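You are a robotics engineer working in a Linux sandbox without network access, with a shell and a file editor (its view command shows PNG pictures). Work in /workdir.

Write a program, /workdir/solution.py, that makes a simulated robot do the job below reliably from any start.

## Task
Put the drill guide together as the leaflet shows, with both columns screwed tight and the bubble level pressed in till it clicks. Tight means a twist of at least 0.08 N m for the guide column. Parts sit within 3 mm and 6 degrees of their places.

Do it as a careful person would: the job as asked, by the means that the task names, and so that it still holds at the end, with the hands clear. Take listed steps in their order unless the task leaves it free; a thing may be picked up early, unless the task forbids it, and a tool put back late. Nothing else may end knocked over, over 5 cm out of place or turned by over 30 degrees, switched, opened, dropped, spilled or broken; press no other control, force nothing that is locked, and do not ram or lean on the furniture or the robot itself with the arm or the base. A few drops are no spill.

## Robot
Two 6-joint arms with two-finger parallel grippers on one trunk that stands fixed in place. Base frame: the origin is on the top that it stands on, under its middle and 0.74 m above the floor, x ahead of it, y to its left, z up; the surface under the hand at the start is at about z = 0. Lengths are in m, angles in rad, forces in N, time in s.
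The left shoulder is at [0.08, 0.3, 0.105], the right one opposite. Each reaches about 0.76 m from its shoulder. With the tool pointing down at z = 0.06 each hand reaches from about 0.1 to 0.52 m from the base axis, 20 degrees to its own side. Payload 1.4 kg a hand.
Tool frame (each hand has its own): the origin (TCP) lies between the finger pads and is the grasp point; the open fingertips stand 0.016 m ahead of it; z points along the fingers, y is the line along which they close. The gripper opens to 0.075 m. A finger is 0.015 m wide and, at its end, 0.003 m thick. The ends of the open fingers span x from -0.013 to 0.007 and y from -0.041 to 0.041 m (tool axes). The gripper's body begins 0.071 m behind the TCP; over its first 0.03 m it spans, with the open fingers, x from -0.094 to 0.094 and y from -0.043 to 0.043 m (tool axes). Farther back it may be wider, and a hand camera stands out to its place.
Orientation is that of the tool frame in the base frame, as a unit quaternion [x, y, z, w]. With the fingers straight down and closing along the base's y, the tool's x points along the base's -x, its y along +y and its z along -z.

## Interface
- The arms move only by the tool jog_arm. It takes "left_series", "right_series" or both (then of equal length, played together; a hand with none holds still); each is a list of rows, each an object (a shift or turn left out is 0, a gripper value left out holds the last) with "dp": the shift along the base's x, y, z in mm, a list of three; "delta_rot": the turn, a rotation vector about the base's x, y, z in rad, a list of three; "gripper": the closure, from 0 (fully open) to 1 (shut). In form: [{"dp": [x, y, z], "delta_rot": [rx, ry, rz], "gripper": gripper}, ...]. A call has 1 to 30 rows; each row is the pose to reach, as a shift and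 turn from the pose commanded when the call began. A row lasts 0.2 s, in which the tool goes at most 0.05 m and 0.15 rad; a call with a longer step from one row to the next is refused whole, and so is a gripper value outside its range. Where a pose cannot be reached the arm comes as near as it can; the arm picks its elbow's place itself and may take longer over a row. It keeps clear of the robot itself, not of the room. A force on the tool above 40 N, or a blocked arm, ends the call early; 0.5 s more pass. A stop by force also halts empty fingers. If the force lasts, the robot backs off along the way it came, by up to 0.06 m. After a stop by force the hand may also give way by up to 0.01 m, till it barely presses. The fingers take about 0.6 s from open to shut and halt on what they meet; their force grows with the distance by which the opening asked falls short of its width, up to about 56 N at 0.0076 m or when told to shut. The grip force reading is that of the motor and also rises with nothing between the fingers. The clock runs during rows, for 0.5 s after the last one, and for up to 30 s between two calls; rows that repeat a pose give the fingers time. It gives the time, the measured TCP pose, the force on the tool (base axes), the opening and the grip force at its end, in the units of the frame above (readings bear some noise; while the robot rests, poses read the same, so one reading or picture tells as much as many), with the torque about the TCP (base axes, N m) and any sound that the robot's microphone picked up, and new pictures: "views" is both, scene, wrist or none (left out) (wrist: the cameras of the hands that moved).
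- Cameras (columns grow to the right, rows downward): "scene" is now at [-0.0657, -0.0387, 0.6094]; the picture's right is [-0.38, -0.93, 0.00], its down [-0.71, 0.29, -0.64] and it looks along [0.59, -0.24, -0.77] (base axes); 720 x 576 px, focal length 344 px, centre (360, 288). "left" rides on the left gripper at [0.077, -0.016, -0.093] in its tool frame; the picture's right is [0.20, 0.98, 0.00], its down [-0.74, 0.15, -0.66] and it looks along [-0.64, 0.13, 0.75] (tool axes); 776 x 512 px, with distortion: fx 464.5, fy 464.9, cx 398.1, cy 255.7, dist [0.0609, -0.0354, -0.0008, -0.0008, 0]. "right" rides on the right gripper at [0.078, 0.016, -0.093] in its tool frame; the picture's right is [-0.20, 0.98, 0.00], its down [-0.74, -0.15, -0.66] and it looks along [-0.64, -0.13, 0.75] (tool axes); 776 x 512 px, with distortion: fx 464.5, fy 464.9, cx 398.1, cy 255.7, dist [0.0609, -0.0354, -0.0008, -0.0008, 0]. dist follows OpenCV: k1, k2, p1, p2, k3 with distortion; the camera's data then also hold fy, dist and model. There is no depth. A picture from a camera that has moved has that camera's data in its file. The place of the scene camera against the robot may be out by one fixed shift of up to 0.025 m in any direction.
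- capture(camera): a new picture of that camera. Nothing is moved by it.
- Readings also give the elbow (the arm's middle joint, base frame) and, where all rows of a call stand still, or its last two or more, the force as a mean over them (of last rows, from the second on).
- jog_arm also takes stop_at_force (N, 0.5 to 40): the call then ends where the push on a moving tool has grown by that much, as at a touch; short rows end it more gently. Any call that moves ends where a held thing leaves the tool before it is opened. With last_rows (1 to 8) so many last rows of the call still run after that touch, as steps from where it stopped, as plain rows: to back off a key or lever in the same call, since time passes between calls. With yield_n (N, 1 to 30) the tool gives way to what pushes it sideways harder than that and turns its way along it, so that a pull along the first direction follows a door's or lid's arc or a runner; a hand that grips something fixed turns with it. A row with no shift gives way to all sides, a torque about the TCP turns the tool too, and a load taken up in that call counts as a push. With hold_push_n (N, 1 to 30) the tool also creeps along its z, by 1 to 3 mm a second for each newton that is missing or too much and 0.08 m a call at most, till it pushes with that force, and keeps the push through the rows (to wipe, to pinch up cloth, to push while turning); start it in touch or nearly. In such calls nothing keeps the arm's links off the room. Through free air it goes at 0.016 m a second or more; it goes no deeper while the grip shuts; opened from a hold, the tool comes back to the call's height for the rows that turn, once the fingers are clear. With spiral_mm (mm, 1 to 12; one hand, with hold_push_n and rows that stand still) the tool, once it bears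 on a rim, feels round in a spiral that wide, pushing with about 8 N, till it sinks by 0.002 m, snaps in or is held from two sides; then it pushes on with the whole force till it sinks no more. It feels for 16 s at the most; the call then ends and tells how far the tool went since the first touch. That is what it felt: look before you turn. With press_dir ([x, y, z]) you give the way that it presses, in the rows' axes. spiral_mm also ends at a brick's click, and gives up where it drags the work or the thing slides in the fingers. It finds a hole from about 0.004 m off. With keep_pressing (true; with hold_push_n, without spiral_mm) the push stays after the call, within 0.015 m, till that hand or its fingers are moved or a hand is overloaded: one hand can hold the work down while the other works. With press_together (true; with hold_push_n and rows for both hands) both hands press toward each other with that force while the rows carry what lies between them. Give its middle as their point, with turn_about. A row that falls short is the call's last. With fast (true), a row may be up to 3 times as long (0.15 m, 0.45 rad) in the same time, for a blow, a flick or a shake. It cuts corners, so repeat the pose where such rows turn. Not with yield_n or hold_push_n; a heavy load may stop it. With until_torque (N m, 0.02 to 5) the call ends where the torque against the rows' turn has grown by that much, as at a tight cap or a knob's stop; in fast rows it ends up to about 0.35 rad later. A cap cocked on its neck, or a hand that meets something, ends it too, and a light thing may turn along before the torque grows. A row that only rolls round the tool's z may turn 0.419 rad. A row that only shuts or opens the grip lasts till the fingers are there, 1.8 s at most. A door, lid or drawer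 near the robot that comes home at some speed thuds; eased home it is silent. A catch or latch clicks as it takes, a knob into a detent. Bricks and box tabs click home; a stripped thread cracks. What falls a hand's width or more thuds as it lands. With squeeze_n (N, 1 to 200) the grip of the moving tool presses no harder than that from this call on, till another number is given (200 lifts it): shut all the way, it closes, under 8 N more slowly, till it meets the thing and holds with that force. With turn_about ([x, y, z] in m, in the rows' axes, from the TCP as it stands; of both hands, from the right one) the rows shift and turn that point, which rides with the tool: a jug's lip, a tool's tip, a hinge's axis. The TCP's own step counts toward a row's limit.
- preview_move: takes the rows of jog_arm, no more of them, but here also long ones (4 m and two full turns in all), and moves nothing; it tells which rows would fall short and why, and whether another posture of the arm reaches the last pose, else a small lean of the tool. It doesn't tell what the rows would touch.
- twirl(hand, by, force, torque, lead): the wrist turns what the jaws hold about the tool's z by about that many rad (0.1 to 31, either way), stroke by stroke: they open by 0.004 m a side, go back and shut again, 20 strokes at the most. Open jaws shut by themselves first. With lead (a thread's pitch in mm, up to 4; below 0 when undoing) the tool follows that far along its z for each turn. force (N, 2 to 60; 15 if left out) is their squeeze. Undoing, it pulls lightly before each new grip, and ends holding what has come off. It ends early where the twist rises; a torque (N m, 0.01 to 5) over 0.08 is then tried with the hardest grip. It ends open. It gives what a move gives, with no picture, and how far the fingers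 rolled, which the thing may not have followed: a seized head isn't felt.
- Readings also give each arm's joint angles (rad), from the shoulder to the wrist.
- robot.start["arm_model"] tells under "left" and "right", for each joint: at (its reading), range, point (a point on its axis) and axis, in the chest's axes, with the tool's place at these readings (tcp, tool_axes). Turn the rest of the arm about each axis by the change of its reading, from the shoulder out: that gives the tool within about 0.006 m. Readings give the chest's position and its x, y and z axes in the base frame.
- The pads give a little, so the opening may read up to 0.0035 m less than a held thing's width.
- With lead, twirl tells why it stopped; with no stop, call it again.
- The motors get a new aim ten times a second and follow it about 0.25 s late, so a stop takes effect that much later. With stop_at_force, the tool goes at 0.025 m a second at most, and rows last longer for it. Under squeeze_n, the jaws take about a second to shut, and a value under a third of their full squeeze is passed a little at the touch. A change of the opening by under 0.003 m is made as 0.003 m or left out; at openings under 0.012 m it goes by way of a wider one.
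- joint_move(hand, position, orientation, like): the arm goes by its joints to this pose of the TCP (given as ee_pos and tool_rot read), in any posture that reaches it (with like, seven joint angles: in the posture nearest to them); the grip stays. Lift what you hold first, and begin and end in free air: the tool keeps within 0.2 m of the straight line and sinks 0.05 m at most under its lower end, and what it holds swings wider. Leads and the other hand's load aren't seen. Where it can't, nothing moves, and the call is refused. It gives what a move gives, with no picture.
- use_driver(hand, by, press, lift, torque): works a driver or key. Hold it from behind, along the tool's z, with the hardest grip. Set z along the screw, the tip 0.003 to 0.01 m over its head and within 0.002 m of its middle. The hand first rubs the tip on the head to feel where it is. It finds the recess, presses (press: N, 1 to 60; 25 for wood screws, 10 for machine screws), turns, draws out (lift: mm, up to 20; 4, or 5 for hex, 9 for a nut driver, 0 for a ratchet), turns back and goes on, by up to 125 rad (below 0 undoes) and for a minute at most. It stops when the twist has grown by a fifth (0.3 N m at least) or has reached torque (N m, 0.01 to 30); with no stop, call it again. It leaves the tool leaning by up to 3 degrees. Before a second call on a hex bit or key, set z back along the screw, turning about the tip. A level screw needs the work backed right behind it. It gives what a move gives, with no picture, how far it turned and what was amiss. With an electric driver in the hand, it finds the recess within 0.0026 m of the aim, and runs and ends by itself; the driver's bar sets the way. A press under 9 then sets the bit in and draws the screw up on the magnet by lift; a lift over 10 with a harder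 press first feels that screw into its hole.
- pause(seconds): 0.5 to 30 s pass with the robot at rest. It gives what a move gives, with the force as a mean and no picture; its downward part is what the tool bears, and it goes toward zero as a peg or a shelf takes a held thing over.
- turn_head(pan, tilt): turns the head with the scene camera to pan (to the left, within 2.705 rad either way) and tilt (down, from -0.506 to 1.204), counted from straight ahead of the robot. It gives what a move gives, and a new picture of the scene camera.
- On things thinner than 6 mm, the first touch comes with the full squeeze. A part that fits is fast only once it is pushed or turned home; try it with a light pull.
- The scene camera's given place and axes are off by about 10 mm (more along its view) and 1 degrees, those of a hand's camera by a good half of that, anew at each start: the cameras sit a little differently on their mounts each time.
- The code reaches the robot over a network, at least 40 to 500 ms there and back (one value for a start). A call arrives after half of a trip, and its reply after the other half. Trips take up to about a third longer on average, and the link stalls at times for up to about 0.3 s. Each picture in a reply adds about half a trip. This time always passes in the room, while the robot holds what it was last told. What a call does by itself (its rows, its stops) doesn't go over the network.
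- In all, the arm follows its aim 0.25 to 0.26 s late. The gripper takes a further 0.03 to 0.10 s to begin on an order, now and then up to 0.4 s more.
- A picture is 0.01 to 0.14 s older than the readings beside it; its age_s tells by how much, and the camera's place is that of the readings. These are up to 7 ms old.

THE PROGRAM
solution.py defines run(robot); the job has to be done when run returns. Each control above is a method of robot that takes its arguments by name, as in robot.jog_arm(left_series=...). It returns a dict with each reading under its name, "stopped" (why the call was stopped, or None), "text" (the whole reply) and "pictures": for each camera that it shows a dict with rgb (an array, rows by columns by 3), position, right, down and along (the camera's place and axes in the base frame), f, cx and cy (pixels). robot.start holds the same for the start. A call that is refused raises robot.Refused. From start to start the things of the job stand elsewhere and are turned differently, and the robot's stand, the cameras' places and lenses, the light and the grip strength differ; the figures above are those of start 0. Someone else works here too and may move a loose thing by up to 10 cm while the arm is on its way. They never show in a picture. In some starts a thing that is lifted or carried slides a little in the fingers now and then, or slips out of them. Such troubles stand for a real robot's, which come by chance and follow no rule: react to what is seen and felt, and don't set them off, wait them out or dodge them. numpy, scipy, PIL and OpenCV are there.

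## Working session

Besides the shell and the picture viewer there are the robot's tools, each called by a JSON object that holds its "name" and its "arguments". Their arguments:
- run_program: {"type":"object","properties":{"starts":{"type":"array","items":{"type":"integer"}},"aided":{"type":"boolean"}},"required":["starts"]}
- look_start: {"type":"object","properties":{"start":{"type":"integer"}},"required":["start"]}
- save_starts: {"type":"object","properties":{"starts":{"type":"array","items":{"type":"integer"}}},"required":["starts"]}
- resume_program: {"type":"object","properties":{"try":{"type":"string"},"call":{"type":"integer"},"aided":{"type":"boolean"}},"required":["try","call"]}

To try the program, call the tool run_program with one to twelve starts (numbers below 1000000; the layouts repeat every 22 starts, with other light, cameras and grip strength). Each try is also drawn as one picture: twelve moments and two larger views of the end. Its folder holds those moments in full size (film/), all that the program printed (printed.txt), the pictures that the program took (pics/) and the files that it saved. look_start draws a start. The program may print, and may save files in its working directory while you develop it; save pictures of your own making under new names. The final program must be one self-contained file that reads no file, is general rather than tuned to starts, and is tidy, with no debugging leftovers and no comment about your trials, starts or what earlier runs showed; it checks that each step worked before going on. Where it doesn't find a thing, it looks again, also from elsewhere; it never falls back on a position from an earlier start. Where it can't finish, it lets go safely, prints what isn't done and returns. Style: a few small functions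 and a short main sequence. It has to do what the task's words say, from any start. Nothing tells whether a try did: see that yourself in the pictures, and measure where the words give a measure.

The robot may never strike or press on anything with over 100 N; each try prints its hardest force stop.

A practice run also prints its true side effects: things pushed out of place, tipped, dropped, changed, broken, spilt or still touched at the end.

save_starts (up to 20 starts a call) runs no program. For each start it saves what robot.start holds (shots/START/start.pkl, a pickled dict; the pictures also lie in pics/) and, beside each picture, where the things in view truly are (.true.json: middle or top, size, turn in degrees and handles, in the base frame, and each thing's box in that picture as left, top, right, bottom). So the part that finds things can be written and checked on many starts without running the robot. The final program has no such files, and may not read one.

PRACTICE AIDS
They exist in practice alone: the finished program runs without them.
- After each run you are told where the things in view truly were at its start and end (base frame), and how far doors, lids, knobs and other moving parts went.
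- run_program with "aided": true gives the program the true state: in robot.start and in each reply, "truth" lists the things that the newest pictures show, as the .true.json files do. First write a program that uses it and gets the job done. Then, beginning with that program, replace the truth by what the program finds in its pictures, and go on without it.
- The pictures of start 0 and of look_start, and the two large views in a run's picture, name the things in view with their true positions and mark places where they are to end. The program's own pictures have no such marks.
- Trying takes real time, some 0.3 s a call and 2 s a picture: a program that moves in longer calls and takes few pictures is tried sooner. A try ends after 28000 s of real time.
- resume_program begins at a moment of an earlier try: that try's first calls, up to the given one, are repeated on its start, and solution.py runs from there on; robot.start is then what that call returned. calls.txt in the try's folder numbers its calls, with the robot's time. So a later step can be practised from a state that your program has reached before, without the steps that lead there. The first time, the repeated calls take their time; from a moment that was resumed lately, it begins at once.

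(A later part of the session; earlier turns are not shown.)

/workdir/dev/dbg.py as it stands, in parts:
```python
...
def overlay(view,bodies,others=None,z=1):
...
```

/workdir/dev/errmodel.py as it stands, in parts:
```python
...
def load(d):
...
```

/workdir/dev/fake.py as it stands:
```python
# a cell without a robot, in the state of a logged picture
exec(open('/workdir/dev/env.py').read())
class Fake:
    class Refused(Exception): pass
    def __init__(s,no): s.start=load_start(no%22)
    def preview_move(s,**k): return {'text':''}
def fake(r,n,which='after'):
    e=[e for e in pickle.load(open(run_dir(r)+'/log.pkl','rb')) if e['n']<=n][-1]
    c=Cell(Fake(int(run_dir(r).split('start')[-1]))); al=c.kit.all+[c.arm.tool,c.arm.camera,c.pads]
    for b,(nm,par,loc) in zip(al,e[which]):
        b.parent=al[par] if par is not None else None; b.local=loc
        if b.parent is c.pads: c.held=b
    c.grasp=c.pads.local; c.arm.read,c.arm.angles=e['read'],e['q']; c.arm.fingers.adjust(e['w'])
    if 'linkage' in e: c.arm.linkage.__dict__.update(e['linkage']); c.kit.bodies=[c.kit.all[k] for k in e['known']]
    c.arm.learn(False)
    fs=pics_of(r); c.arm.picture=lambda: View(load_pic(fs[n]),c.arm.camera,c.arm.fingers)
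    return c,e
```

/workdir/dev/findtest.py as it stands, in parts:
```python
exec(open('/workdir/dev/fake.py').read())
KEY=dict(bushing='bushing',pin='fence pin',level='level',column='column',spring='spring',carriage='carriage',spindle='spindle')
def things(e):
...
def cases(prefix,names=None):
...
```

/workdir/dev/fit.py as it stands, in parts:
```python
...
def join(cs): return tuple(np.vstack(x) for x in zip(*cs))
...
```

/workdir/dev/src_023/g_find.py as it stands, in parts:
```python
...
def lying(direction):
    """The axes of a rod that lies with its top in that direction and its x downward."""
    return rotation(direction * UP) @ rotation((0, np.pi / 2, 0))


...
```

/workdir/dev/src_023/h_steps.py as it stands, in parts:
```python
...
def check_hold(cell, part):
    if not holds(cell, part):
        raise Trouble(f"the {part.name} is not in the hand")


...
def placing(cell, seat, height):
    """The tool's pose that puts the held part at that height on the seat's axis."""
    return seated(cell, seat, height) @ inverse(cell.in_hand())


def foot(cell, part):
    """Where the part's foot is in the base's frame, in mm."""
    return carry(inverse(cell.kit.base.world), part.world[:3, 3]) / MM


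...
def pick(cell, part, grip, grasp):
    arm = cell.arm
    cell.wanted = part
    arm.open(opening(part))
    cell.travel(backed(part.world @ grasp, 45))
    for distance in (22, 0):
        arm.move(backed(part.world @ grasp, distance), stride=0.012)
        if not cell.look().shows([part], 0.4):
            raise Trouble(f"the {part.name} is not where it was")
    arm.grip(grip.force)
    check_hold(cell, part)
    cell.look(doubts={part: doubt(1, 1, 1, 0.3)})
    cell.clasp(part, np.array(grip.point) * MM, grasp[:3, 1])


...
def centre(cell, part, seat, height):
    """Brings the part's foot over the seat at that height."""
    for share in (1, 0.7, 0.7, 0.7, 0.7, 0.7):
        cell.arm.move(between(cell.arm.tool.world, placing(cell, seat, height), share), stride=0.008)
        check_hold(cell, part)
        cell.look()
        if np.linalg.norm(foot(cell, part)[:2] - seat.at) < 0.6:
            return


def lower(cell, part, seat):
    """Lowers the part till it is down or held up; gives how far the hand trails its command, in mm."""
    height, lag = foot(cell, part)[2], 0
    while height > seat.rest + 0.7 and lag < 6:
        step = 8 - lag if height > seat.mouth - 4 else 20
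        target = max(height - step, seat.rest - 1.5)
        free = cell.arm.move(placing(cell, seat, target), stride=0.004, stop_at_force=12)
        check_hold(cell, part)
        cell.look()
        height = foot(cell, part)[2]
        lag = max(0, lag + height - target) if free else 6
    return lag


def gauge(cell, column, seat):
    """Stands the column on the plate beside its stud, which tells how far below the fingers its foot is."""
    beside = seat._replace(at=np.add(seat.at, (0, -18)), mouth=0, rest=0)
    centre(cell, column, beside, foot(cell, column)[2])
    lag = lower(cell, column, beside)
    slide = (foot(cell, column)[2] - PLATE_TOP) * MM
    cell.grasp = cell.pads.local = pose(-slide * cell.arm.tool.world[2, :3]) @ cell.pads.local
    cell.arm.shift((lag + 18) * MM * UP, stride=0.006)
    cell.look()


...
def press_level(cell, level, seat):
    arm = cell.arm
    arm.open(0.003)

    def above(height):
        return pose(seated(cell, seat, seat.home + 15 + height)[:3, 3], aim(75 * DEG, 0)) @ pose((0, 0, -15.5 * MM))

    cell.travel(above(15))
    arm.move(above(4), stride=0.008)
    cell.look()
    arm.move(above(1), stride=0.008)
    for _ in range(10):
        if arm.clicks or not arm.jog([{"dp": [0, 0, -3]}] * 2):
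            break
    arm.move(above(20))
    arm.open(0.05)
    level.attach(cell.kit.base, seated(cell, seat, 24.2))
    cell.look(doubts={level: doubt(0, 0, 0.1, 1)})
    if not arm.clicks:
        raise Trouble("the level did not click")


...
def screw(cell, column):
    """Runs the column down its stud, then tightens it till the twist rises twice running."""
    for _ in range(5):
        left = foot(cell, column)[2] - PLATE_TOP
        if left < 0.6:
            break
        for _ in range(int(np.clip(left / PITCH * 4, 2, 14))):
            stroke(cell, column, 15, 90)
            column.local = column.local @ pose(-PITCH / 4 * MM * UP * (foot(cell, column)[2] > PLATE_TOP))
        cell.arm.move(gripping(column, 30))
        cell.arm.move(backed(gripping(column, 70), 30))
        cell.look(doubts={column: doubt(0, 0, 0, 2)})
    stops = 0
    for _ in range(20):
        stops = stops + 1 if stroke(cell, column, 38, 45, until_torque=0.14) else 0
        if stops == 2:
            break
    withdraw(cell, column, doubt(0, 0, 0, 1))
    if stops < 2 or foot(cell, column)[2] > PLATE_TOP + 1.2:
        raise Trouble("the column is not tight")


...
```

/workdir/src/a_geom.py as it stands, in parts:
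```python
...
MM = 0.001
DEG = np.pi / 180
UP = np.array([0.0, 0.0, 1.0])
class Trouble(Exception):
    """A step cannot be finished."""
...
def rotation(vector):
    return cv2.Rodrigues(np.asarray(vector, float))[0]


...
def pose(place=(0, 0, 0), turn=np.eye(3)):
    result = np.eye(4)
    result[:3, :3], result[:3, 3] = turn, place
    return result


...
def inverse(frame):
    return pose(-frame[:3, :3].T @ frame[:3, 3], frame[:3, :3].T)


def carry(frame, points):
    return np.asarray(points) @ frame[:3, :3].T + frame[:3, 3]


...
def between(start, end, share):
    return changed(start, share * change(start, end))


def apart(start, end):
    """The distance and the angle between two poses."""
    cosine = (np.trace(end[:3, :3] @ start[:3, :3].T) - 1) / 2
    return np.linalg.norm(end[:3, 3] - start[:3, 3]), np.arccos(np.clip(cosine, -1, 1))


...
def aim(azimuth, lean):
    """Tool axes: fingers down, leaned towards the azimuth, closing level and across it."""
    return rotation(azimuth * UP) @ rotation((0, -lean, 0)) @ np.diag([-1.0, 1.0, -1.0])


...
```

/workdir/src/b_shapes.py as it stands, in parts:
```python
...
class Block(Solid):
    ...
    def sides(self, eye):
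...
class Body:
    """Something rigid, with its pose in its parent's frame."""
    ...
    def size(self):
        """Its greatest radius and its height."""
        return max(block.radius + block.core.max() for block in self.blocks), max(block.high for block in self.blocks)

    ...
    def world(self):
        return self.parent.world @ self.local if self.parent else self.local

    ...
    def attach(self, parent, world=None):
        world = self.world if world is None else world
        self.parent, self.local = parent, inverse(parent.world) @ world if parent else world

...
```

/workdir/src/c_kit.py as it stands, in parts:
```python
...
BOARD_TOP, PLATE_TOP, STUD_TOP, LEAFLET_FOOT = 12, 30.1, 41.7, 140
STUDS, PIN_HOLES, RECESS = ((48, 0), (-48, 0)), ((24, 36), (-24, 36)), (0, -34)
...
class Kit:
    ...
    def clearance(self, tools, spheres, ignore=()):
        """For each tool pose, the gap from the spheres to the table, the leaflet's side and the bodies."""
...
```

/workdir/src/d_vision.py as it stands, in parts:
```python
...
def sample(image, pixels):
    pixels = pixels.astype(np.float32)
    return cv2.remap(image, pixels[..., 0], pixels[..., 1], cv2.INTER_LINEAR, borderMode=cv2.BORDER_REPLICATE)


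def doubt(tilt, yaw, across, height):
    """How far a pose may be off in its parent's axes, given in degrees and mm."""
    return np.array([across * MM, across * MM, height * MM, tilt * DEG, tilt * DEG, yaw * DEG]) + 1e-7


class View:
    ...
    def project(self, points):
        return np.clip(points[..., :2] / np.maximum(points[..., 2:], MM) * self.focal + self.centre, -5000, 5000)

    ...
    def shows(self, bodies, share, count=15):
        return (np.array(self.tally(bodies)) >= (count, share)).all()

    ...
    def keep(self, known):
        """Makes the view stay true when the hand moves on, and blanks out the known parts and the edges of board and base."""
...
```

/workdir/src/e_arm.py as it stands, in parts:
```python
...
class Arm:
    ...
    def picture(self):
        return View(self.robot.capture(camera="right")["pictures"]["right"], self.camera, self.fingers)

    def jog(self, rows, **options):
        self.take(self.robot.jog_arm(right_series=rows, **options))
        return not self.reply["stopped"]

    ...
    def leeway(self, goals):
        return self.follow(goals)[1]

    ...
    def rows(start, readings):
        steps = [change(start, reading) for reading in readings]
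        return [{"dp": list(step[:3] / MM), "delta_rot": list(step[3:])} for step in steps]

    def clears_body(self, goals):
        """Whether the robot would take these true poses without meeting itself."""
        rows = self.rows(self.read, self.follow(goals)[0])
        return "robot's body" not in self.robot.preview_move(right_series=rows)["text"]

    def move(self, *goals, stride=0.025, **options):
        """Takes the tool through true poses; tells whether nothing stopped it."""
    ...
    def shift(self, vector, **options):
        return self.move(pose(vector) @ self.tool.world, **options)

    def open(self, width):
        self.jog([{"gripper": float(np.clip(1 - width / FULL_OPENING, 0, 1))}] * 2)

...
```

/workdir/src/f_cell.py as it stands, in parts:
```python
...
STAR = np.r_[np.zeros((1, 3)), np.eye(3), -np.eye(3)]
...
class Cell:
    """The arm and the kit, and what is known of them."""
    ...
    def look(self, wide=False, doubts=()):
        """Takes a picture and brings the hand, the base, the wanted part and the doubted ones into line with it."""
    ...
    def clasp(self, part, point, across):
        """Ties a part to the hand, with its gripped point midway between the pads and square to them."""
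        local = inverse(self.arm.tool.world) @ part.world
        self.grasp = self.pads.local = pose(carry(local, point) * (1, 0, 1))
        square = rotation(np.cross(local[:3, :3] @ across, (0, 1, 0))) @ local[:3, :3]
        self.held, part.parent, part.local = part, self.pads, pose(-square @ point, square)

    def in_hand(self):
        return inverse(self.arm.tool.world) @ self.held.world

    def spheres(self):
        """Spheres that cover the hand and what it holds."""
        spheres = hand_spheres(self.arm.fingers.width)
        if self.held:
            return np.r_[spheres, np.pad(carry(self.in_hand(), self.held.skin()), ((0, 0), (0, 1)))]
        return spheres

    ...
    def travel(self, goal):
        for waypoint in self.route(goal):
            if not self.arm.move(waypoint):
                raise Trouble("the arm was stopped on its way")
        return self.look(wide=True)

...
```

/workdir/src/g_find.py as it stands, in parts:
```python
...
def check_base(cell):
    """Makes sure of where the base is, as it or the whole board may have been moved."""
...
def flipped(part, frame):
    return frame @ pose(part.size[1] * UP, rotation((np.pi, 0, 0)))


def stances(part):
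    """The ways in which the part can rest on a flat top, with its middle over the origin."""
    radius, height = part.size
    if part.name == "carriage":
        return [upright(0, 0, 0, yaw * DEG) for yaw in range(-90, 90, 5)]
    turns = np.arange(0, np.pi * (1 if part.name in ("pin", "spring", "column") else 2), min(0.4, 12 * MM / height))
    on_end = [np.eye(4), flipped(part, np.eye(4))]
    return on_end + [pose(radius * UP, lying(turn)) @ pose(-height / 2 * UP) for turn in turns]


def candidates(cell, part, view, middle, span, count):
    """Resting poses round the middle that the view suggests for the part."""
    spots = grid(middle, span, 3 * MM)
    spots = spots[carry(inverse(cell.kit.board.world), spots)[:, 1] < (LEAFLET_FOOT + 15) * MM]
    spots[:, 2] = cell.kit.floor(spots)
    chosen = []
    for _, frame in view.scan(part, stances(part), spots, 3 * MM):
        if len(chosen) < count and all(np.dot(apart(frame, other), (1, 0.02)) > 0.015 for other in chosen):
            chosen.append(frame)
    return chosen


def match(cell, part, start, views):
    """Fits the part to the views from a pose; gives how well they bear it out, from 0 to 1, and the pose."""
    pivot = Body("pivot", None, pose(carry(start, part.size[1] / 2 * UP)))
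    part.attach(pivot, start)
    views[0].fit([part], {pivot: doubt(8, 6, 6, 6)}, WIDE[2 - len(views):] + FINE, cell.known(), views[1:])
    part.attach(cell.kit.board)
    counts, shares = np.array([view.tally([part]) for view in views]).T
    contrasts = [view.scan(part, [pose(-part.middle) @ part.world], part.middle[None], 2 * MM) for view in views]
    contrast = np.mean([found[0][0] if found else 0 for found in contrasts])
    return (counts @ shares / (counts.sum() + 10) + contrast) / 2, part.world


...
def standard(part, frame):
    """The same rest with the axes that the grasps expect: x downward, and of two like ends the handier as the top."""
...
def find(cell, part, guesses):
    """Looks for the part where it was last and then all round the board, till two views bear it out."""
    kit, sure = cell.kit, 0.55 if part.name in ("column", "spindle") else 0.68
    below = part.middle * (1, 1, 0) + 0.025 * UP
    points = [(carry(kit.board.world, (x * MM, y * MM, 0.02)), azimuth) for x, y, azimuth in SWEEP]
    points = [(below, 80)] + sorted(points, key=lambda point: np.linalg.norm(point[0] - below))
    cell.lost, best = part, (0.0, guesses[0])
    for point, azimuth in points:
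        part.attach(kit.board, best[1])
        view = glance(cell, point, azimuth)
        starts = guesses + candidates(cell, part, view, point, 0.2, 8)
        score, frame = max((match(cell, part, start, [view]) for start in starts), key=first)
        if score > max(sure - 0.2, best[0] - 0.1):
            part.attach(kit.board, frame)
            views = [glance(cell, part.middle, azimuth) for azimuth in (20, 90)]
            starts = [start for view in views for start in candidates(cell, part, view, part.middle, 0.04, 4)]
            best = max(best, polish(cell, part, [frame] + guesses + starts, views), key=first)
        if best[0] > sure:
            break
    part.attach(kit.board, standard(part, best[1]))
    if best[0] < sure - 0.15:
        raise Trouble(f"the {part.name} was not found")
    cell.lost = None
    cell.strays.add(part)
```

View /tmp/a.png

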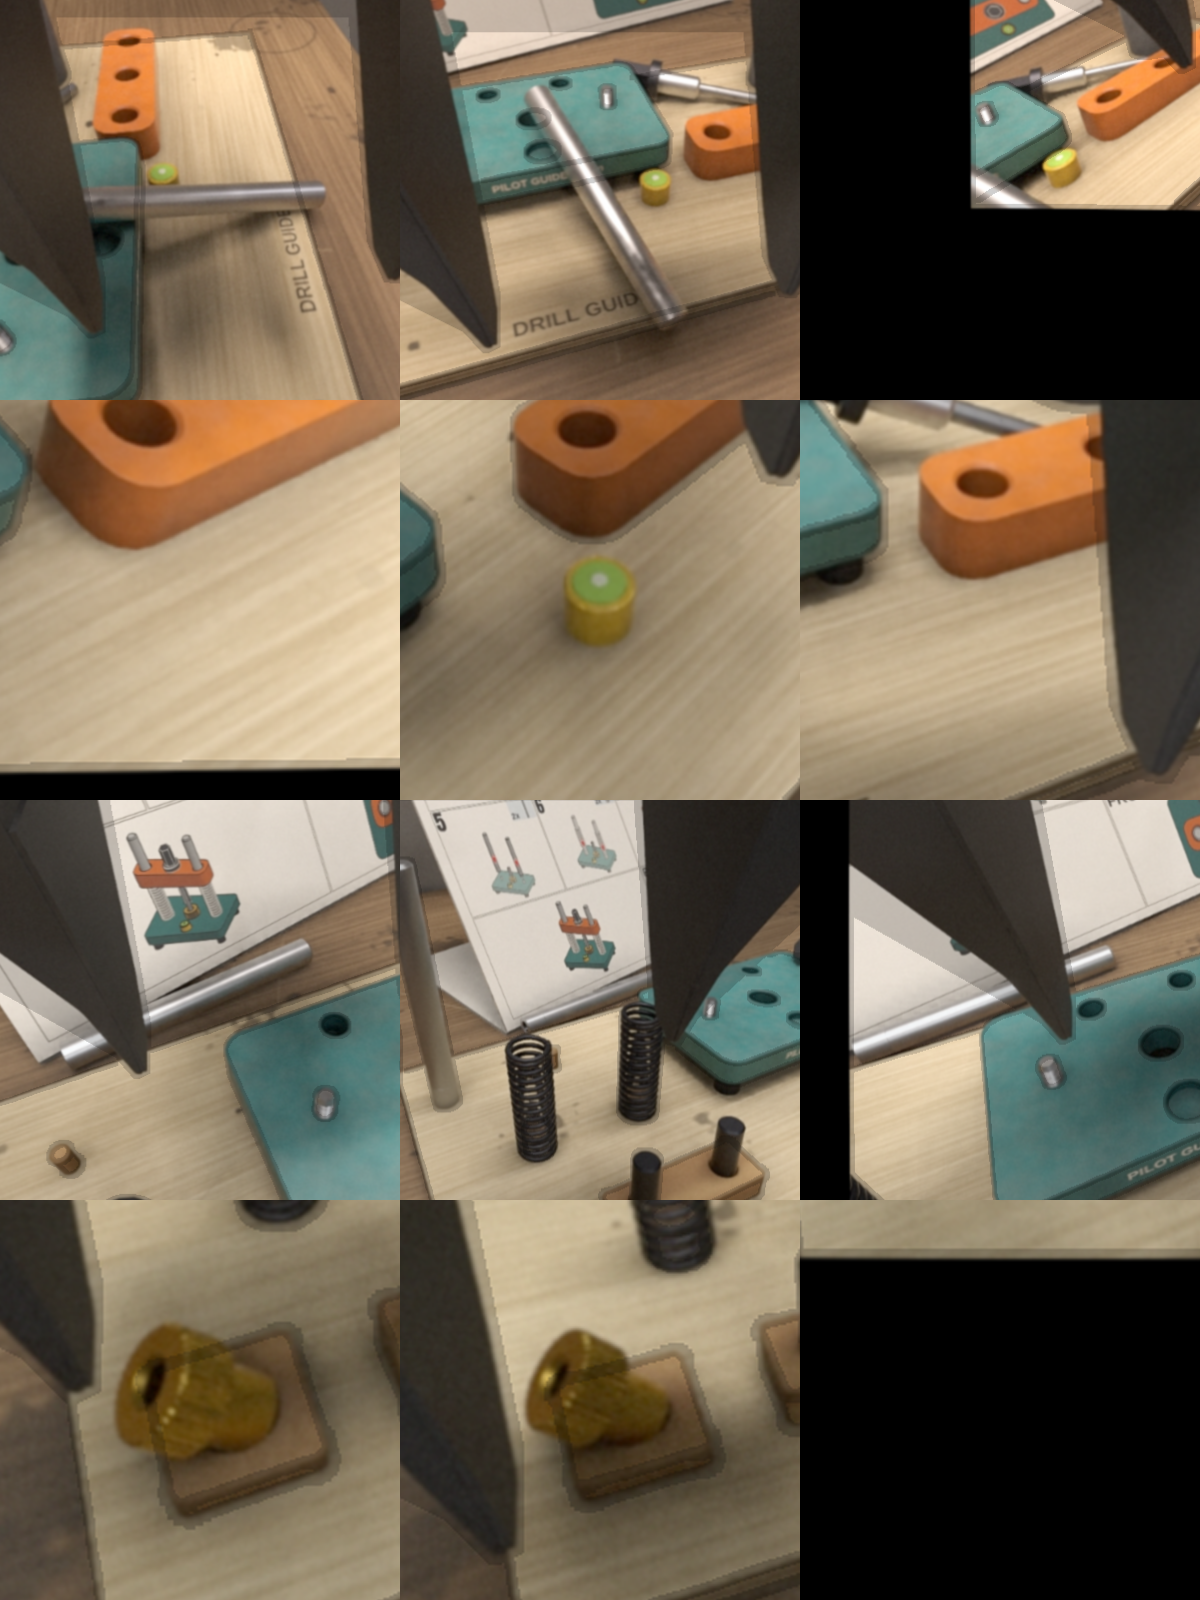

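```bash
cd /workdir && python - <<'E'
def sub(p,a,b):
    s=open(p).read(); assert s.count(a)==1,(p,a,s.count(a)); open(p,'w').write(s.replace(a,b))
p='src/g_find.py'
sub(p,'''    """The ways in which the part can rest on a flat top, with its middle over the origin."""''','''    """The ways in which the part can stand, lie or lean, with its middle over the origin."""''')
sub(p,'''    on_end = [np.eye(4), flipped(part, np.eye(4))]
    return on_end + [pose(radius * UP, lying(turn)) @ pose(-height / 2 * UP) for turn in turns]
''','''    frames = [np.eye(4), flipped(part, np.eye(4))]
    for slope in np.array([0, 1, -1]) * np.arcsin(min(0.7, 45 * MM / height)):
        middle = (radius * np.cos(slope) + height / 2 * abs(np.sin(slope))) * UP
        frames += [pose(middle, lying(turn) @ rotation((0, slope, 0))) @ pose(-height / 2 * UP) for turn in turns]
    return frames
''')
sub(p,'''    kit, sure = cell.kit, 0.55 if part.name in ("column", "spindle") else 0.68
    below = part.middle * (1, 1, 0) + 0.025 * UP
''','''    kit, below = cell.kit, part.middle * (1, 1, 0) + 0.025 * UP
''')
sub(p,"if score > max(sure - 0.2, best[0] - 0.1):","if score > max(0.4, best[0] - 0.1):")
sub(p,"if best[0] > sure:","if best[0] > 0.65:")
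sub(p,"if best[0] < sure - 0.15:","if best[0] < 0.5:")
E
cat > src/h_grasp.py <<'E'
# ---------------------------------------------------------------- choosing grasps

# In mm, degrees and N: the point gripped on the part, its place ahead of the tool's origin, the leans of the tool that
# suit, the part's width, the squeeze, the lift that frees it from its packing, and where it is gripped when it lies.
Grip = namedtuple("Grip", "point depth leans width force lift sides")
GRIPS = {"bushing": Grip((0, 0, 23.5), 9, (5, 12, 20), 25, 30, 25, (22,)),
         "pin": Grip((0, 0, 33), 6, (15, 20, 25), 12, 30, 30, (28, 18)),
         "level": Grip((0, 0, 13), 10, (20, 25), 18, 30, 20, (11, 8)),
         "column": Grip((0, 0, 72.5), 15, (22, 26, 30), 16, 35, 25, (65, 45, 85)),
         "spring": Grip((0, 0, 54), 6, (45, 50), 23, 20, 25, (45, 25)),
         "carriage": Grip((-36, 0, 17), 6, (32, 36), 38, 55, 20, ()),
         "spindle": Grip((0, 0, 110), 7, (55, 58, 62), 19, 40, 64, (110,))}

# A place in the base's frame, in mm: where, the height of the part's foot as it enters, as it is let go and at home,
# and the part's axes there if they matter.
Seat = namedtuple("Seat", "at mouth rest home turn", defaults=[None])
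ASIDE = Seat((85, -105), 0, 0, 0, np.eye(3))
FREE_SPOTS = ((-40, -122, 0), (-60, -122, 0), (-42, -30, PLATE_TOP))
HOVER = 18
BACK = np.array([0.65, 0.0, -0.76])


def hold(grip, azimuth, lean):
    """The tool's pose in the frame of the part that it grips."""
    return pose(np.array(grip.point) * MM, aim(azimuth * DEG, lean * DEG)) @ pose((MM, 0, -grip.depth * MM))


def backed(tool, distance):
    """The tool's pose drawn back along its camera's line of sight."""
    return tool @ pose(BACK * distance * MM)


def opening(part):
    return (GRIPS[part.name].width + 16) * MM


def seated(cell, seat, height):
    return cell.kit.base.world @ pose(np.array([*seat.at, height]) * MM, np.eye(3) if seat.turn is None else seat.turn)


def unspun(grasp):
    """The turn of a rod about its own axis that makes the fingers point towards its x."""
    return rotation(-np.arctan2(grasp[1, 2], grasp[0, 2]) * UP)


def side_grips(part):
    """The grips on a rod that lies: the fingertips end just short of its far side."""
    grip = GRIPS[part.name]
    return [grip._replace(point=(0, 0, along), depth=17.5 - grip.width / 2, leans=(55, 52, 58, 62, 68), lift=30,
                          force=grip.force + 15 * (part.name == "column")) for along in grip.sides]


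def approaches(cell, part, grip, lean):
    """The ways in from above to the grip and up again, each with its ease."""
    options = []
    for azimuth in [0] if part.name == "carriage" else range(-180, 180, 10):
        tool = part.world @ hold(grip, azimuth, lean)
        if tool[2, 2] < -0.4 and abs(tool[2, 1]) < 0.3:
            way = [backed(tool, 45), backed(tool, 22), tool, pose(grip.lift * MM * UP) @ tool]
            odd = abs(np.arctan2(-tool[0, 1], tool[1, 1]) / DEG - 75) / 500
            options.append((cell.ease(way, opening(part), [part]) - odd, way))
    return options


def best_turn(cell, part, grasp, seat):
    """How well the grasp suits at the seat, and the seat turned so that the hand has most room."""
    axis = seated(cell, seat, 100)[None, :3, 3]
    around = [body for body in cell.kit.bodies if body is part or body.name == "column" and body.distance(axis) < 0]
    options = []
    for azimuth in range(-30, 121, 10) if seat.turn is None else [75]:
        turned = seat._replace(turn=rotation(azimuth * DEG * UP) @ unspun(grasp)) if seat.turn is None else seat
        above, down = (seated(cell, turned, height) @ grasp for height in (seat.mouth + HOVER, seat.rest))
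        ease = cell.ease([above, down, backed(down, 25), backed(down, 50)], opening(part), around)
        options.append((ease - abs(azimuth - 75) / 200, turned))
    return max(options, key=first)


def best_rest(cell, part, grasp):
    """How well the grasp suits for putting the part on a free spot, best upright or else lying the handy way, and that seat."""
    if part.name == "carriage":
        return 1, ASIDE
    radius, height = np.array(part.size) / MM
    balance, skin = max(height / 2, GRIPS[part.name].sides[0]), np.pad(part.skin(), ((0, 0), (0, 1)))
    rests = [(lying(turn * DEG), radius, 0.3 + abs(turn + 65) / 100) for turn in range(-245, 115, 15)]
    rests += [(rotation(turn * DEG * UP), 0, abs(turn - 75) / 400) for turn in range(-180, 180, 15) if part.name != "spindle"]
    options = []
    for x, y, floor in FREE_SPOTS[:2 + (height < 20)]:
        for turn, rise, cost in rests:
            seat = Seat(np.array([x, y]) - balance * turn[:2, 2], *[floor + rise] * 3, turn @ unspun(grasp))
            down = seated(cell, seat, seat.rest) @ grasp
            if down[2, 2] < -0.4 and cell.kit.clearance([seated(cell, seat, seat.rest + 4)], skin, [part])[0] > 3 * MM:
                ease = cell.ease([down, pose(HOVER * MM * UP) @ down, backed(down, 50)], opening(part), [part])
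                options.append((min(3 * ease, 1) - cost - 3 * (ease < 0), seat))
    return max(options, key=first, default=(-9, None))


def choose(cell, part, options, least):
    for ease, grip, way in sorted(options, key=first, reverse=True):
        if ease > least and cell.arm.clears_body(way):
            return grip, inverse(part.world) @ way[2]
    return None


def best_grasp(cell, part, seat):
    """The grip and grasp that suit best both where the part is and at its seat, if there are any."""
    stray, options = part in cell.strays, []
    for order, grip in enumerate([GRIPS[part.name]] + side_grips(part) * stray):
        for rank, lean in enumerate(grip.leans):
            ways = [(ease, way) for ease, way in approaches(cell, part, grip, lean) if ease > -0.3]
            there = best_turn(cell, part, hold(grip, 0, lean), seat)[0] if ways else 0
            options += [(min(here, there) + 0.2 * here - 0.05 * order - 0.08 * rank, grip, way) for here, way in ways]
    return choose(cell, part, options, 0 if stray and part.name != "carriage" else -0.3)


def best_pinch(cell, part):
    """The grip and grasp that suit best for moving the part to a free spot."""
    options = []
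    for order, grip in enumerate(side_grips(part)):
        for lean in np.outer((1, -1), (10, 25, 55, 70, 90, 110, 125, 145)).ravel():
            here, way = max(approaches(cell, part, grip, lean), key=first, default=(-9, None))
            if here > -0.3:
                there = best_rest(cell, part, inverse(part.world) @ way[2])[0]
                options.append((min(2 * here, 1) + there - 0.05 * order - abs(abs(lean) - 90) / 500, grip, way))
    choice = choose(cell, part, options, -1.5)
    if not choice:
        raise Trouble(f"the hand has no room at the {part.name}")
    return choice


E
rm src/h_steps.py; cat > src/i_steps.py <<'E'
# ---------------------------------------------------------------- taking and fitting parts

NUDGES = ((0, 0), (0, 0), (0, 1.3), (0, -1.3), (1.3, 0), (-1.3, 0), (0, 2.5), (0, -2.5), (1.5, 1.5), (-1.5, -1.5),
          (1.5, -1.5), (-1.5, 1.5))
THREAD_TURNS, PITCH = 4, 1.5


def holds(cell, part):
    return abs(cell.arm.fingers.width / MM - GRIPS[part.name].width) < 4


def check_hold(cell, part):
    if not holds(cell, part):
        raise Trouble(f"the {part.name} is not in the hand")


def placing(cell, seat, height):
    """The tool's pose that puts the held part at that height on the seat's axis."""
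    return seated(cell, seat, height) @ inverse(cell.in_hand())


def foot(cell, part):
    """Where the part's foot is in the base's frame, in mm."""
    return carry(inverse(cell.kit.base.world), part.world[:3, 3]) / MM


def pick(cell, part, grip, grasp):
    """Closes in on the part by sight, grips it and lifts it free."""
    arm = cell.arm
    cell.wanted = part
    arm.open(opening(part))
    cell.travel(backed(part.world @ grasp, 45))
    for distance in (22, 0):
        arm.move(backed(part.world @ grasp, distance), stride=0.012)
        if not cell.look().shows([part], 0.4):
            raise Trouble(f"the {part.name} is not where it was")
    arm.grip(grip.force)
    check_hold(cell, part)
    cell.look(doubts={part: doubt(1, 1, 1, 0.3)})
    cell.clasp(part, np.array(grip.point) * MM, grasp[:3, 1])
    arm.shift(grip.lift * MM * UP, stride=0.012)
    check_hold(cell, part)


def lift(cell, part, height):
    """Raises the part straight up to the height at which it is carried, as far as there is reach and room."""
    arm, rise = cell.arm, 0
    while rise < height - foot(cell, part)[2]:
        higher = [pose((rise + 10) * MM * UP) @ arm.tool.world]
        if arm.leeway(higher) < 0.12 or cell.kit.clearance(higher, cell.spheres(), [part])[0] < 3 * MM:
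            break
        rise += 10
    arm.shift(rise * MM * UP, stride=0.012)
    check_hold(cell, part)
    cell.look(wide=True)


def centre(cell, part, seat, height):
    """Brings the part's foot over the seat at that height."""
    for share in (1, 0.7, 0.7, 0.7, 0.7, 0.7):
        cell.arm.move(between(cell.arm.tool.world, placing(cell, seat, height), share), stride=0.008)
        check_hold(cell, part)
        cell.look()
        if np.linalg.norm(foot(cell, part)[:2] - seat.at) < 0.6:
            return


def lower(cell, part, seat):
    """Lowers the part till it is down or held up; gives how far the hand trails its command, in mm."""
    height, lag = foot(cell, part)[2], 0
    while height > seat.rest + 0.7 and lag < 6:
        step = 8 - lag if height > seat.mouth - 4 else 20
        target = max(height - step, seat.rest - 1.5)
        free = cell.arm.move(placing(cell, seat, target), stride=0.004, stop_at_force=12)
        check_hold(cell, part)
        cell.look()
        height = foot(cell, part)[2]
        lag = max(0, lag + height - target) if free else 6
    return lag


def gauge(cell, column, seat):
    """Stands the column on the plate beside its stud, which tells how far below the fingers its foot is."""
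    beside = seat._replace(at=np.add(seat.at, (0, -18)), mouth=0, rest=0)
    centre(cell, column, beside, foot(cell, column)[2])
    lag = lower(cell, column, beside)
    slide = (foot(cell, column)[2] - PLATE_TOP) * MM
    cell.grasp = cell.pads.local = pose(-slide * cell.arm.tool.world[2, :3]) @ cell.pads.local
    cell.arm.shift((lag + 18) * MM * UP, stride=0.006)
    cell.look()


def carry_over(cell, part, seat):
    """Carries the part to above the seat; gives the seat, turned to suit the grasp."""
    over = np.linalg.norm(foot(cell, part)[:2] - seat.at) < 4 and part.world[2, 2] > 0.99
    if not over:
        lift(cell, part, seat.mouth + HOVER)
    seat = best_turn(cell, part, inverse(cell.in_hand()), seat)[1]
    if not over and seat.mouth > 100 and part.name == "spindle":
        cell.travel(backed(placing(cell, seat, seat.mouth - 40), 110))
    if not over:
        cell.travel(placing(cell, seat, seat.mouth + HOVER))
    return seat


def insert(cell, part, seat):
    """Lowers the part into its seat; where it catches, it is lifted and tried a little to one side."""
    height = seat.mouth
    for count, nudge in enumerate(NUDGES):
        nudged = seat._replace(at=np.add(seat.at, nudge))
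        centre(cell, part, nudged, height + 3)
        lag = lower(cell, part, nudged)
        height = foot(cell, part)[2]
        if height < seat.rest + 2:
            return True
        cell.arm.shift((lag + 10) * MM * UP, stride=0.006)
        cell.look(wide=True)
        if part.name == "column" and count == 0:
            gauge(cell, part, seat)
            height = seat.mouth
    return False


def withdraw(cell, part, loose):
    """Backs the open hand away; tells whether the part is seen to stay where it is."""
    for distance in (25, 25):
        cell.arm.move(backed(cell.arm.tool.world, distance), stride=0.012)
        view = cell.look(doubts={part: loose})
    return view.shows([part], 0.5)


def let_go(cell, part, parent, frame, loose):
    cell.arm.open(opening(part))
    part.attach(parent, frame)
    cell.held = None
    if not withdraw(cell, part, loose):
        raise Trouble(f"the {part.name} is not where it was let go")


def put_down(cell, part):
    """Puts the held part on a free spot."""
    ease, seat = best_rest(cell, part, inverse(cell.in_hand()))
    if ease < -2.5:
        raise Trouble(f"there is no room to put the {part.name} down")
    seat = carry_over(cell, part, seat)
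    centre(cell, part, seat, seat.rest + 6)
    lower(cell, part, seat)
    cell.strays.add(part)
    let_go(cell, part, cell.kit.board, standard(part, part.world), doubt(3, 2, 2, 1))


def at_home(cell, part, seat):
    upright_there = part.world[2, 2] > 0.98 and np.linalg.norm(foot(cell, part)[:2] - seat.at) < 3
    return upright_there and abs(foot(cell, part)[2] - seat.home) < 4


def recover(cell, part, seat, taken_from):
    """Gets back to a known state, in which the part is seen in the hand or has been found again."""
    if cell.held and holds(cell, part):
        cell.look(wide=True)
        return
    last, cell.held, cell.lost = part.world, None, part
    part.attach(cell.kit.board)
    cell.arm.open(opening(part))
    away = backed(cell.arm.tool.world, 40)
    if cell.arm.leeway([away]) > 0:
        cell.arm.move(away, stride=0.012)
    fallen = pose(cell.kit.floor(last[None, :3, 3])[0] * UP + last[:3, 3] * (1, 1, 0), last[:3, :3])
    part.attach(cell.kit.board, fallen)
    cell.arm.open(0.06)
    find(cell, part, [fallen, last, taken_from, seated(cell, seat, seat.home)])
    if not cell.look().shows([cell.kit.base], 0.55):
        check_base(cell)


def bring(cell, part, seat):
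    """Puts the part in its seat. If it lies awkwardly it is first laid out anew; if it gets lost it is looked for."""
    taken_from = part.world
    for _ in range(12):
        try:
            if not cell.held:
                if at_home(cell, part, seat):
                    part.attach(cell.kit.base, seated(cell, seat, seat.home))
                    return
                taken_from, choice = part.world, best_grasp(cell, part, seat)
                pick(cell, part, *(choice or best_pinch(cell, part)))
                if not choice:
                    put_down(cell, part)
                    continue
            turned = carry_over(cell, part, seat)
            if insert(cell, part, turned):
                let_go(cell, part, cell.kit.base, seated(cell, turned, seat.home), doubt(0.3, 0.3, 0.1, 0.5))
                return
            put_down(cell, part)
        except Trouble:
            recover(cell, part, seat, taken_from)
    raise Trouble(f"the {part.name} could not be put in its place")


def set_aside(cell, carriage):
    """Moves the carriage to where the hand can take it once the columns stand."""
    bring(cell, carriage, ASIDE)
    carriage.attach(cell.kit.board)


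def fit_level(cell, level):
    """Stands the level in its recess and presses it with the shut fingertips till it clicks."""
    arm, seat = cell.arm, Seat(RECESS, PLATE_TOP, 28, 25.5)
    bring(cell, level, seat)

    def above(height):
        return pose(seated(cell, seat, seat.home + 15.4 + height)[:3, 3], aim(75 * DEG, 0)) @ pose((0, 0, -15.5 * MM))

    arm.open(0.003)
    cell.travel(above(17))
    for _ in range(3):
        arm.move(above(6), stride=0.008)
        cell.look()
        arm.move(above(2), stride=0.008)
        for _ in range(10):
            if arm.clicks or not arm.jog([{"dp": [0, 0, -3]}] * 2):
                break
        arm.move(above(22))
        if arm.clicks:
            level.attach(cell.kit.base, seated(cell, seat, 24.4))
            return
    raise Trouble("the level did not click")


def gripping(column, azimuth):
    return pose(column.world[:3, 3]) @ hold(GRIPS["column"], azimuth, 28)


def stroke(cell, column, force, sweep, **options):
    """Swings the open hand back round the column, grips and turns it clockwise; gives the turn made in degrees."""
    arm = cell.arm

    def azimuth():
        return np.arctan2(*arm.tool.world[1::-1, 2]) / DEG

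    def swing(end):
        return [gripping(column, step) for step in np.linspace(azimuth(), end, 2 + int(abs(end - azimuth()) / 6.5))[1:]]

    arm.move(*swing(80))
    cell.look()
    arm.move(gripping(column, 80), stride=0.008)
    arm.grip(force)
    check_hold(cell, column)
    arm.move(*swing(80 - sweep), **options)
    turned = 80 - azimuth()
    arm.open(0.03)
    return turned


def fit_column(cell, column, at):
    """Runs the column down its stud with a light grip, then tightens it till the twist stops it twice running."""
    bring(cell, column, Seat(at, STUD_TOP, 36, 36))
    cell.travel(backed(gripping(column, 80), 40))
    for _ in range(4 * THREAD_TURNS):
        stroke(cell, column, 15, 90)
        column.local = column.local @ pose(-PITCH / 4 * MM * UP)
    stops = 0
    for _ in range(24):
        stops = stops + 1 if stroke(cell, column, 38, 45, until_torque=0.14) < 20 else 0
        if stops == 2:
            break
    if not withdraw(cell, column, doubt(0, 0, 0, 1)) or stops < 2 or foot(cell, column)[2] > PLATE_TOP + 3:
        raise Trouble("the column is not tight")


# ---------------------------------------------------------------- the job

def steps(cell):
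    """The leaflet's steps in order, each with its name, its function and that function's arguments."""
    parts = cell.kit.parts
    (bushing,), (level,), (carriage,), (spindle,) = (parts[name] for name in ("bushing", "level", "carriage", "spindle"))
    return [("finding the kit", survey),
            ("bushing", bring, bushing, Seat((0, 0), PLATE_TOP, 15, 15)),
            *[("fence pin", bring, pin, Seat(at, PLATE_TOP, 16, 16)) for pin, at in zip(parts["pin"], PIN_HOLES)],
            ("bubble level", fit_level, level),
            ("setting the carriage aside", set_aside, carriage),
            *[("column", fit_column, column, at) for column, at in zip(parts["column"], STUDS)],
            *[("spring", bring, spring, Seat(at, 180, 42, PLATE_TOP)) for spring, at in zip(parts["spring"], STUDS)],
            ("carriage", bring, carriage, Seat((0, 0), 180, 100, 100, np.eye(3))),
            ("spindle", bring, spindle, Seat((0, 0), 124, 33, 33))]


def retire(cell):
    """Puts down whatever the hand holds and takes the hand clear of the work."""
    if cell.held and holds(cell, cell.held):
        put_down(cell, cell.held)
    cell.held = None
    cell.arm.open(0.05)
    cell.travel(pose((0.33, -0.26, 0.15), aim(50 * DEG, 25 * DEG)))


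E
cat > src/z_main.py <<'E'
def run(robot):
    cell = Cell(robot)
    left = steps(cell)
    try:
        while left:
            _, step, *arguments = left[0]
            step(cell, *arguments)
            left.pop(0)
    except (Trouble, robot.Refused) as trouble:
        print(f"Stopped because {trouble}. Not done:", ", ".join(step[0] for step in left))
    try:
        retire(cell)
    except (Trouble, robot.Refused) as trouble:
        print(f"The hand could not be taken clear because {trouble}.")
E
(python /tmp/t6.py column level > /tmp/o1.txt 2>&1 &) ; timeout 560 python /tmp/t6.py bushing pin spring > /tmp/o2.txt 2>&1; sleep 100; sort -k2,2 -s /tmp/o1.txt /tmp/o2.txt | cut -c1-150
```

```text
0 bush t 0 see 0.79 0.74 one 0.78 d2 two 0.84 d[-1  2 -1] t2 18s
10 bush t 75 see 0.79 0.73 one 0.70 d6 two 0.67 d[0 1 1] t74 22s
3 bush t 43 see 0.62 0.50 one 0.69 d3 two 0.77 d[-1  2  0] t43 23s
4 bush t 90 see 0.76 0.77 one 0.78 d1 two 0.82 d[ 0 -1  0] t89 18s
5 bush t 90 see 0.78 0.60 one 0.70 d1 two 0.69 d[1 0 0] t90 16s
6 bush t 43 see 0.79 0.77 one 0.77 d1 two 0.79 d[ 1  0 -1] t44 18s
8 bush t 0 see 0.78 0.73 one 0.79 d1 two 0.80 d[0 0 0] t1 16s
9 bush t 75 see 0.74 0.42 one 0.87 d2 two 0.85 d[ 0 -1  1] t75 17s
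0 colu t 108 see 0.62 0.61 one 0.59 d113 two 0.57 d[143  20 -27] t83 | one 0.59 d113 two 0.57 d[143  20 -27] t83 60s
10 colu t 90 see 0.79 0.50 one 0.76 d2 two 0.76 d[1 0 0] t89 | one 0.45 d52 two 0.76 d[1 0 0] t89 36s
3 colu t 90 see 0.58 0.30 one 0.73 d52 two 0.66 d[22 -1 15] t66 | one 0.73 d52 two 0.66 d[22 -1 15] t66 28s
4 colu t 90 see 0.65 0.61 one 0.72 d1 two 0.74 d[ 0 -2  3] t89 | one 0.40 d58 two 0.49 d[-72  36 -36] t80 29s
5 colu t 90 see 0.66 0.50 one 0.82 d1 two 0.80 d[-1  0 -1] t89 | one 0.54 d56 two 0.80 d[-1  1 -2] t90 31s
6 colu t 90 see 0.65 0.36 one 0.80 d2 two 0.73 d[0 0 0] t89 | one 0.46 d46 two 0.73 d[0 0 0] t89 29s
8 colu t 90 see 0.65 0.61 one 0.74 d193 two 0.55 d[225  60  27] t74 | one 0.74 d193 two 0.55 d[225  60  27] t74 38s
9 colu t 86 see 0.61 0.58 one 0.69 d138 two 0.54 d[124 -26  19] t69 | one 0.69 d138 two 0.54 d[124 -26  19] t69 34s
0 leve t 0 see 0.78 0.72 one 0.88 d2 two 0.73 d[0 1 0] t2 17s
10 leve t 180 see 0.78 0.74 one 0.89 d4 two 0.95 d[0 0 0] t179 19s
3 leve t 0 see 0.77 0.65 one 0.33 d140 two 0.31 d[109  32   1] t90 | one 0.33 d140 two 0.31 d[109  32   1] t90 22s
4 leve t 180 see 0.77 0.70 one 0.80 d2 two 0.92 d[-1  0  1] t177 | one 0.34 d200 two 0.23 d[175  40   6] t48 18s
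5 leve t 0 see 0.78 0.71 one 0.86 d1 two 0.86 d[ 0 -1  0] t1 | one 0.32 d183 two 0.37 d[180  33   2] t43 18s
6 leve t 0 see 0.69 0.62 one 0.82 d5 two 0.84 d[0 0 0] t2 22s
8 leve t 0 see 0.78 0.71 one 0.85 d1 two 0.84 d[0 0 0] t1 15s
9 leve t 0 see 0.77 0.65 one 0.90 d2 two 0.83 d[ 1 -1  0] t1 14s
0 pin t 0 see 0.79 0.65 one 0.90 d16 two 0.74 d[-2  0  1] t5 | one 0.61 d87 two 0.58 d[ 53  66 -17] t51 20s
10 pin t 0 see 0.79 0.76 one 0.87 d15 two 0.76 d[-1  0  0] t3 | one 0.71 d93 two 0.82 d[103  36  -4] t43 17s
3 pin t 0 see 0.79 0.61 one 0.87 d1 two 0.78 d[0 2 0] t3 | one 0.76 d103 two 0.70 d[111  50 -12] t39 18s
4 pin t 0 see 0.77 0.74 one 0.91 d13 two 0.76 d[2 0 0] t5 | one 0.80 d104 two 0.78 d[102  43  -8] t42 15s
5 pin t 90 see 0.79 0.79 one 0.94 d2 two 0.97 d[ 0 -1  0] t90 | one 0.83 d123 two 0.67 d[123  15  11] t56 14s
6 pin t 0 see 0.82 0.67 one 0.94 d3 two 0.94 d[0 0 0] t0 | one 0.74 d97 two 0.51 d[45 81 18] t85 14s
8 pin t 0 see 0.78 0.76 one 0.86 d8 two 0.73 d[-1 -1  0] t4 | one 0.79 d47 two 0.71 d[49 27 -2] t52 15s
9 pin t 0 see 0.80 0.76 one 0.78 d5 two 0.78 d[1 1 0] t5 | one 0.69 d90 two 0.46 d[90 20 11] t36 14s
0 spri t 90 see 0.63 0.61 one 0.86 d25 two 0.90 d[0 1 0] t91 | one 0.70 d193 two 0.49 d[184 -84  12] t46 17s
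10 spri t 0 see 0.66 0.57 one 0.96 d1 two 0.85 d[0 0 0] t0 | one 0.55 d93 two 0.43 d[99 14 19] t132 16s
3 spri t 0 see 0.75 0.67 one 0.84 d1 two 0.88 d[-1  1  0] t0 | one 0.65 d101 two 0.29 d[ 90 -39  17] t52 16s
4 spri t 0 see 0.80 0.74 one 0.93 d2 two 0.90 d[ 0 -2  0] t0 | one 0.46 d119 two 0.57 d[112  11 -15] t91 13s
5 spri t 0 see 0.75 0.66 one 0.87 d6 two 0.89 d[ 0 -1  0] t0 | one 0.59 d183 two 0.22 d[ 134 -118  -13] t48 14s
6 spri t 0 see 0.81 0.80 one 0.92 d1 two 0.94 d[ 0 -1  0] t0 | one 0.38 d107 two 0.59 d[108 -33 -15] t128 14s
8 spri t 0 see 0.75 0.66 one 0.86 d2 two 0.88 d[-1  0  0] t0 | one 0.82 d49 two 0.89 d[-1  0  0] t0 15s
9 spri t 87 see 0.71 0.63 one 0.91 d5 two 0.91 d[0 0 0] t93 | one 0.72 d105 two 0.53 d[ 90 -35  -4] t55 15s
```

```bash
cd /workdir && python - <<'E'
def sub(p,a,b):
    s=open(p).read(); assert s.count(a)==1,(p,a,s.count(a)); open(p,'w').write(s.replace(a,b))
p='src/g_find.py'
sub(p,'''    return (counts @ shares / (counts.sum() + 10) + contrast) / 2, part.world
''','''    skin = carry(part.world, part.skin())
    buried = (cell.kit.floor(skin) - skin[:, 2] > 4 * MM).mean() * (part.world[2, 2] < 0.97)
    return (counts @ shares / (counts.sum() + 10) + contrast) / 2 - buried, part.world
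''')
sub(p,'''    cell.lost, best = part, (0.0, guesses[0])
''','''    cell.lost, best, tried = part, (0.0, guesses[0]), []
''')
sub(p,'''        score, frame = max((match(cell, part, start, [view]) for start in starts), key=first)
        if score > max(0.4, best[0] - 0.1):
            part.attach(kit.board, frame)
''','''        matches = [match(cell, part, start, [view]) for start in starts]
        score, frame = max(matches, key=lambda found: found[0] - 0.2 * sum(alike(found[1], old) for old in tried))
        if score > 0.45:
            tried.append(frame)
            part.attach(kit.board, frame)
''')
sub(p,'''all(np.dot(apart(frame, other), (1, 0.02)) > 0.015 for other in chosen)''','''not any(alike(frame, other) for other in chosen)''')
sub(p,'''def candidates(''','''def alike(one, other):
    """Whether two poses of a rod have much the same axis."""
    offset = carry(inverse(one), other[:3, 3])
    return np.hypot(*offset[:2]) < 12 * MM and abs(offset[2]) < 30 * MM and abs(one[:3, 2] @ other[:3, 2]) > 0.95


def candidates(''')
sub(p,'''    """Whether two poses of a rod have much the same axis."""
    offset = carry(inverse(one), other[:3, 3])
    return np.hypot(*offset[:2]) < 12 * MM and abs(offset[2]) < 30 * MM and abs(one[:3, 2] @ other[:3, 2]) > 0.95
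''','''    distance, angle = apart(one, other)
    return distance < 20 * MM and angle < 15 * DEG
''')
E
cat > /tmp/t8.py <<'E'
exec(open('/workdir/dev/findtest.py').read())
C=pickle.load(open('/tmp/cases.pkl','rb')); rows=[]
for r,k,name,p,tilt,ns in C:
    if (r[9:],name) not in (('0','column'),('9','column'),('8','column'),('10','pin'),('4','pin')): continue
    V=[]
    for n in ns:
        c,e=fake(r,n); v=c.arm.picture(); v.keep(c.kit.bodies); V.append(v)
        if n==ns[1]: c1=c
    c=c1; part=c.kit.all[k]
    def see(v):
        P=p+np.r_[STAR*min(0.06,part.size[1]/2)*(1,1,0)]
        return sample(v.clear,v.project(carry(inverse(v.camera.world),P))[None]).mean()-np.linalg.norm(v.camera.world[:3,3]-p)
    ims=[]
    for v in sorted(V[1:],key=see)[::-1][:3]:
        R=sorted([match(c,part,T,[v]) for T in candidates(c,part,v,p,0.2,8)],key=first,reverse=True)
        print(r[9:],name,[(round(s,2),round(np.linalg.norm(carry(T,part.size[1]/2*UP)-p)/MM)) for s,T in R][:6],flush=True)
        B=[Body(name,None,T,part.blocks) for s,T in R[:3]]
        ims.append(cv2.resize(overlay(v,B,c.kit.bodies),None,fx=.6,fy=.6,interpolation=cv2.INTER_AREA))
    rows.append(np.hstack(ims))
cv2.imwrite('/tmp/a.png',np.vstack(rows))
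E
timeout 570 python /tmp/t8.py | sed 's/np.float64//g'
```

```text
0 column [((0.59), 148), ((0.55), 122), ((0.53), 96), ((0.49), 91), ((0.46), 151), ((0.46), 141)]
0 column [((0.76), 2), ((0.6), 124), ((0.52), 115), ((0.51), 68), ((0.49), 102), ((0.48), 126)]
0 column [((0.69), 108), ((0.63), 118), ((0.61), 120), ((0.57), 115), ((0.55), 101), ((0.55), 108)]
10 pin [((0.74), 5), ((0.74), 5), ((0.67), 6), ((0.66), 4), ((0.62), 55), ((0.62), 56)]
10 pin [((0.83), 2), ((0.81), 116), ((0.75), 61), ((0.74), 75), ((0.67), 71), ((0.66), 81)]
10 pin [((0.7), 27), ((0.69), 26), ((0.67), 61), ((0.67), 72), ((0.65), 11), ((0.58), 51)]
4 pin [((0.91), 13), ((0.69), 3), ((0.69), 3), ((0.58), 3), ((0.56), 98), ((0.55), 61)]
4 pin [((0.87), 71), ((0.85), 64), ((0.79), 69), ((0.72), 70), ((0.67), 4), ((0.65), 25)]
4 pin [((0.85), 5), ((0.83), 68), ((0.75), 23), ((0.7), 24), ((0.63), 87), ((0.54), 52)]
8 column [((0.7), 16), ((0.63), 3), ((0.58), 204), ((0.54), 167), ((0.52), 153), ((0.5), 213)]
8 column [((0.66), 115), ((0.63), 88), ((0.57), 91), ((0.55), 200), ((0.54), 21), ((0.54), 175)]
8 column [((0.62), 152), ((0.59), 143), ((0.58), 30), ((0.57), 172), ((0.56), 152), ((0.56), 144)]
9 column [((0.67), 264), ((0.56), 24), ((0.56), 23), ((0.53), 138), ((0.5), 47), ((0.5), 48)]
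9 column [((0.73), 8), ((0.66), 30), ((0.62), 103), ((0.61), 20), ((0.61), 31), ((0.59), 26)]
9 column [((0.57), 207), ((0.56), 205), ((0.54), 208), ((0.52), 191), ((0.45), 220), ((0.43), 185)]
```

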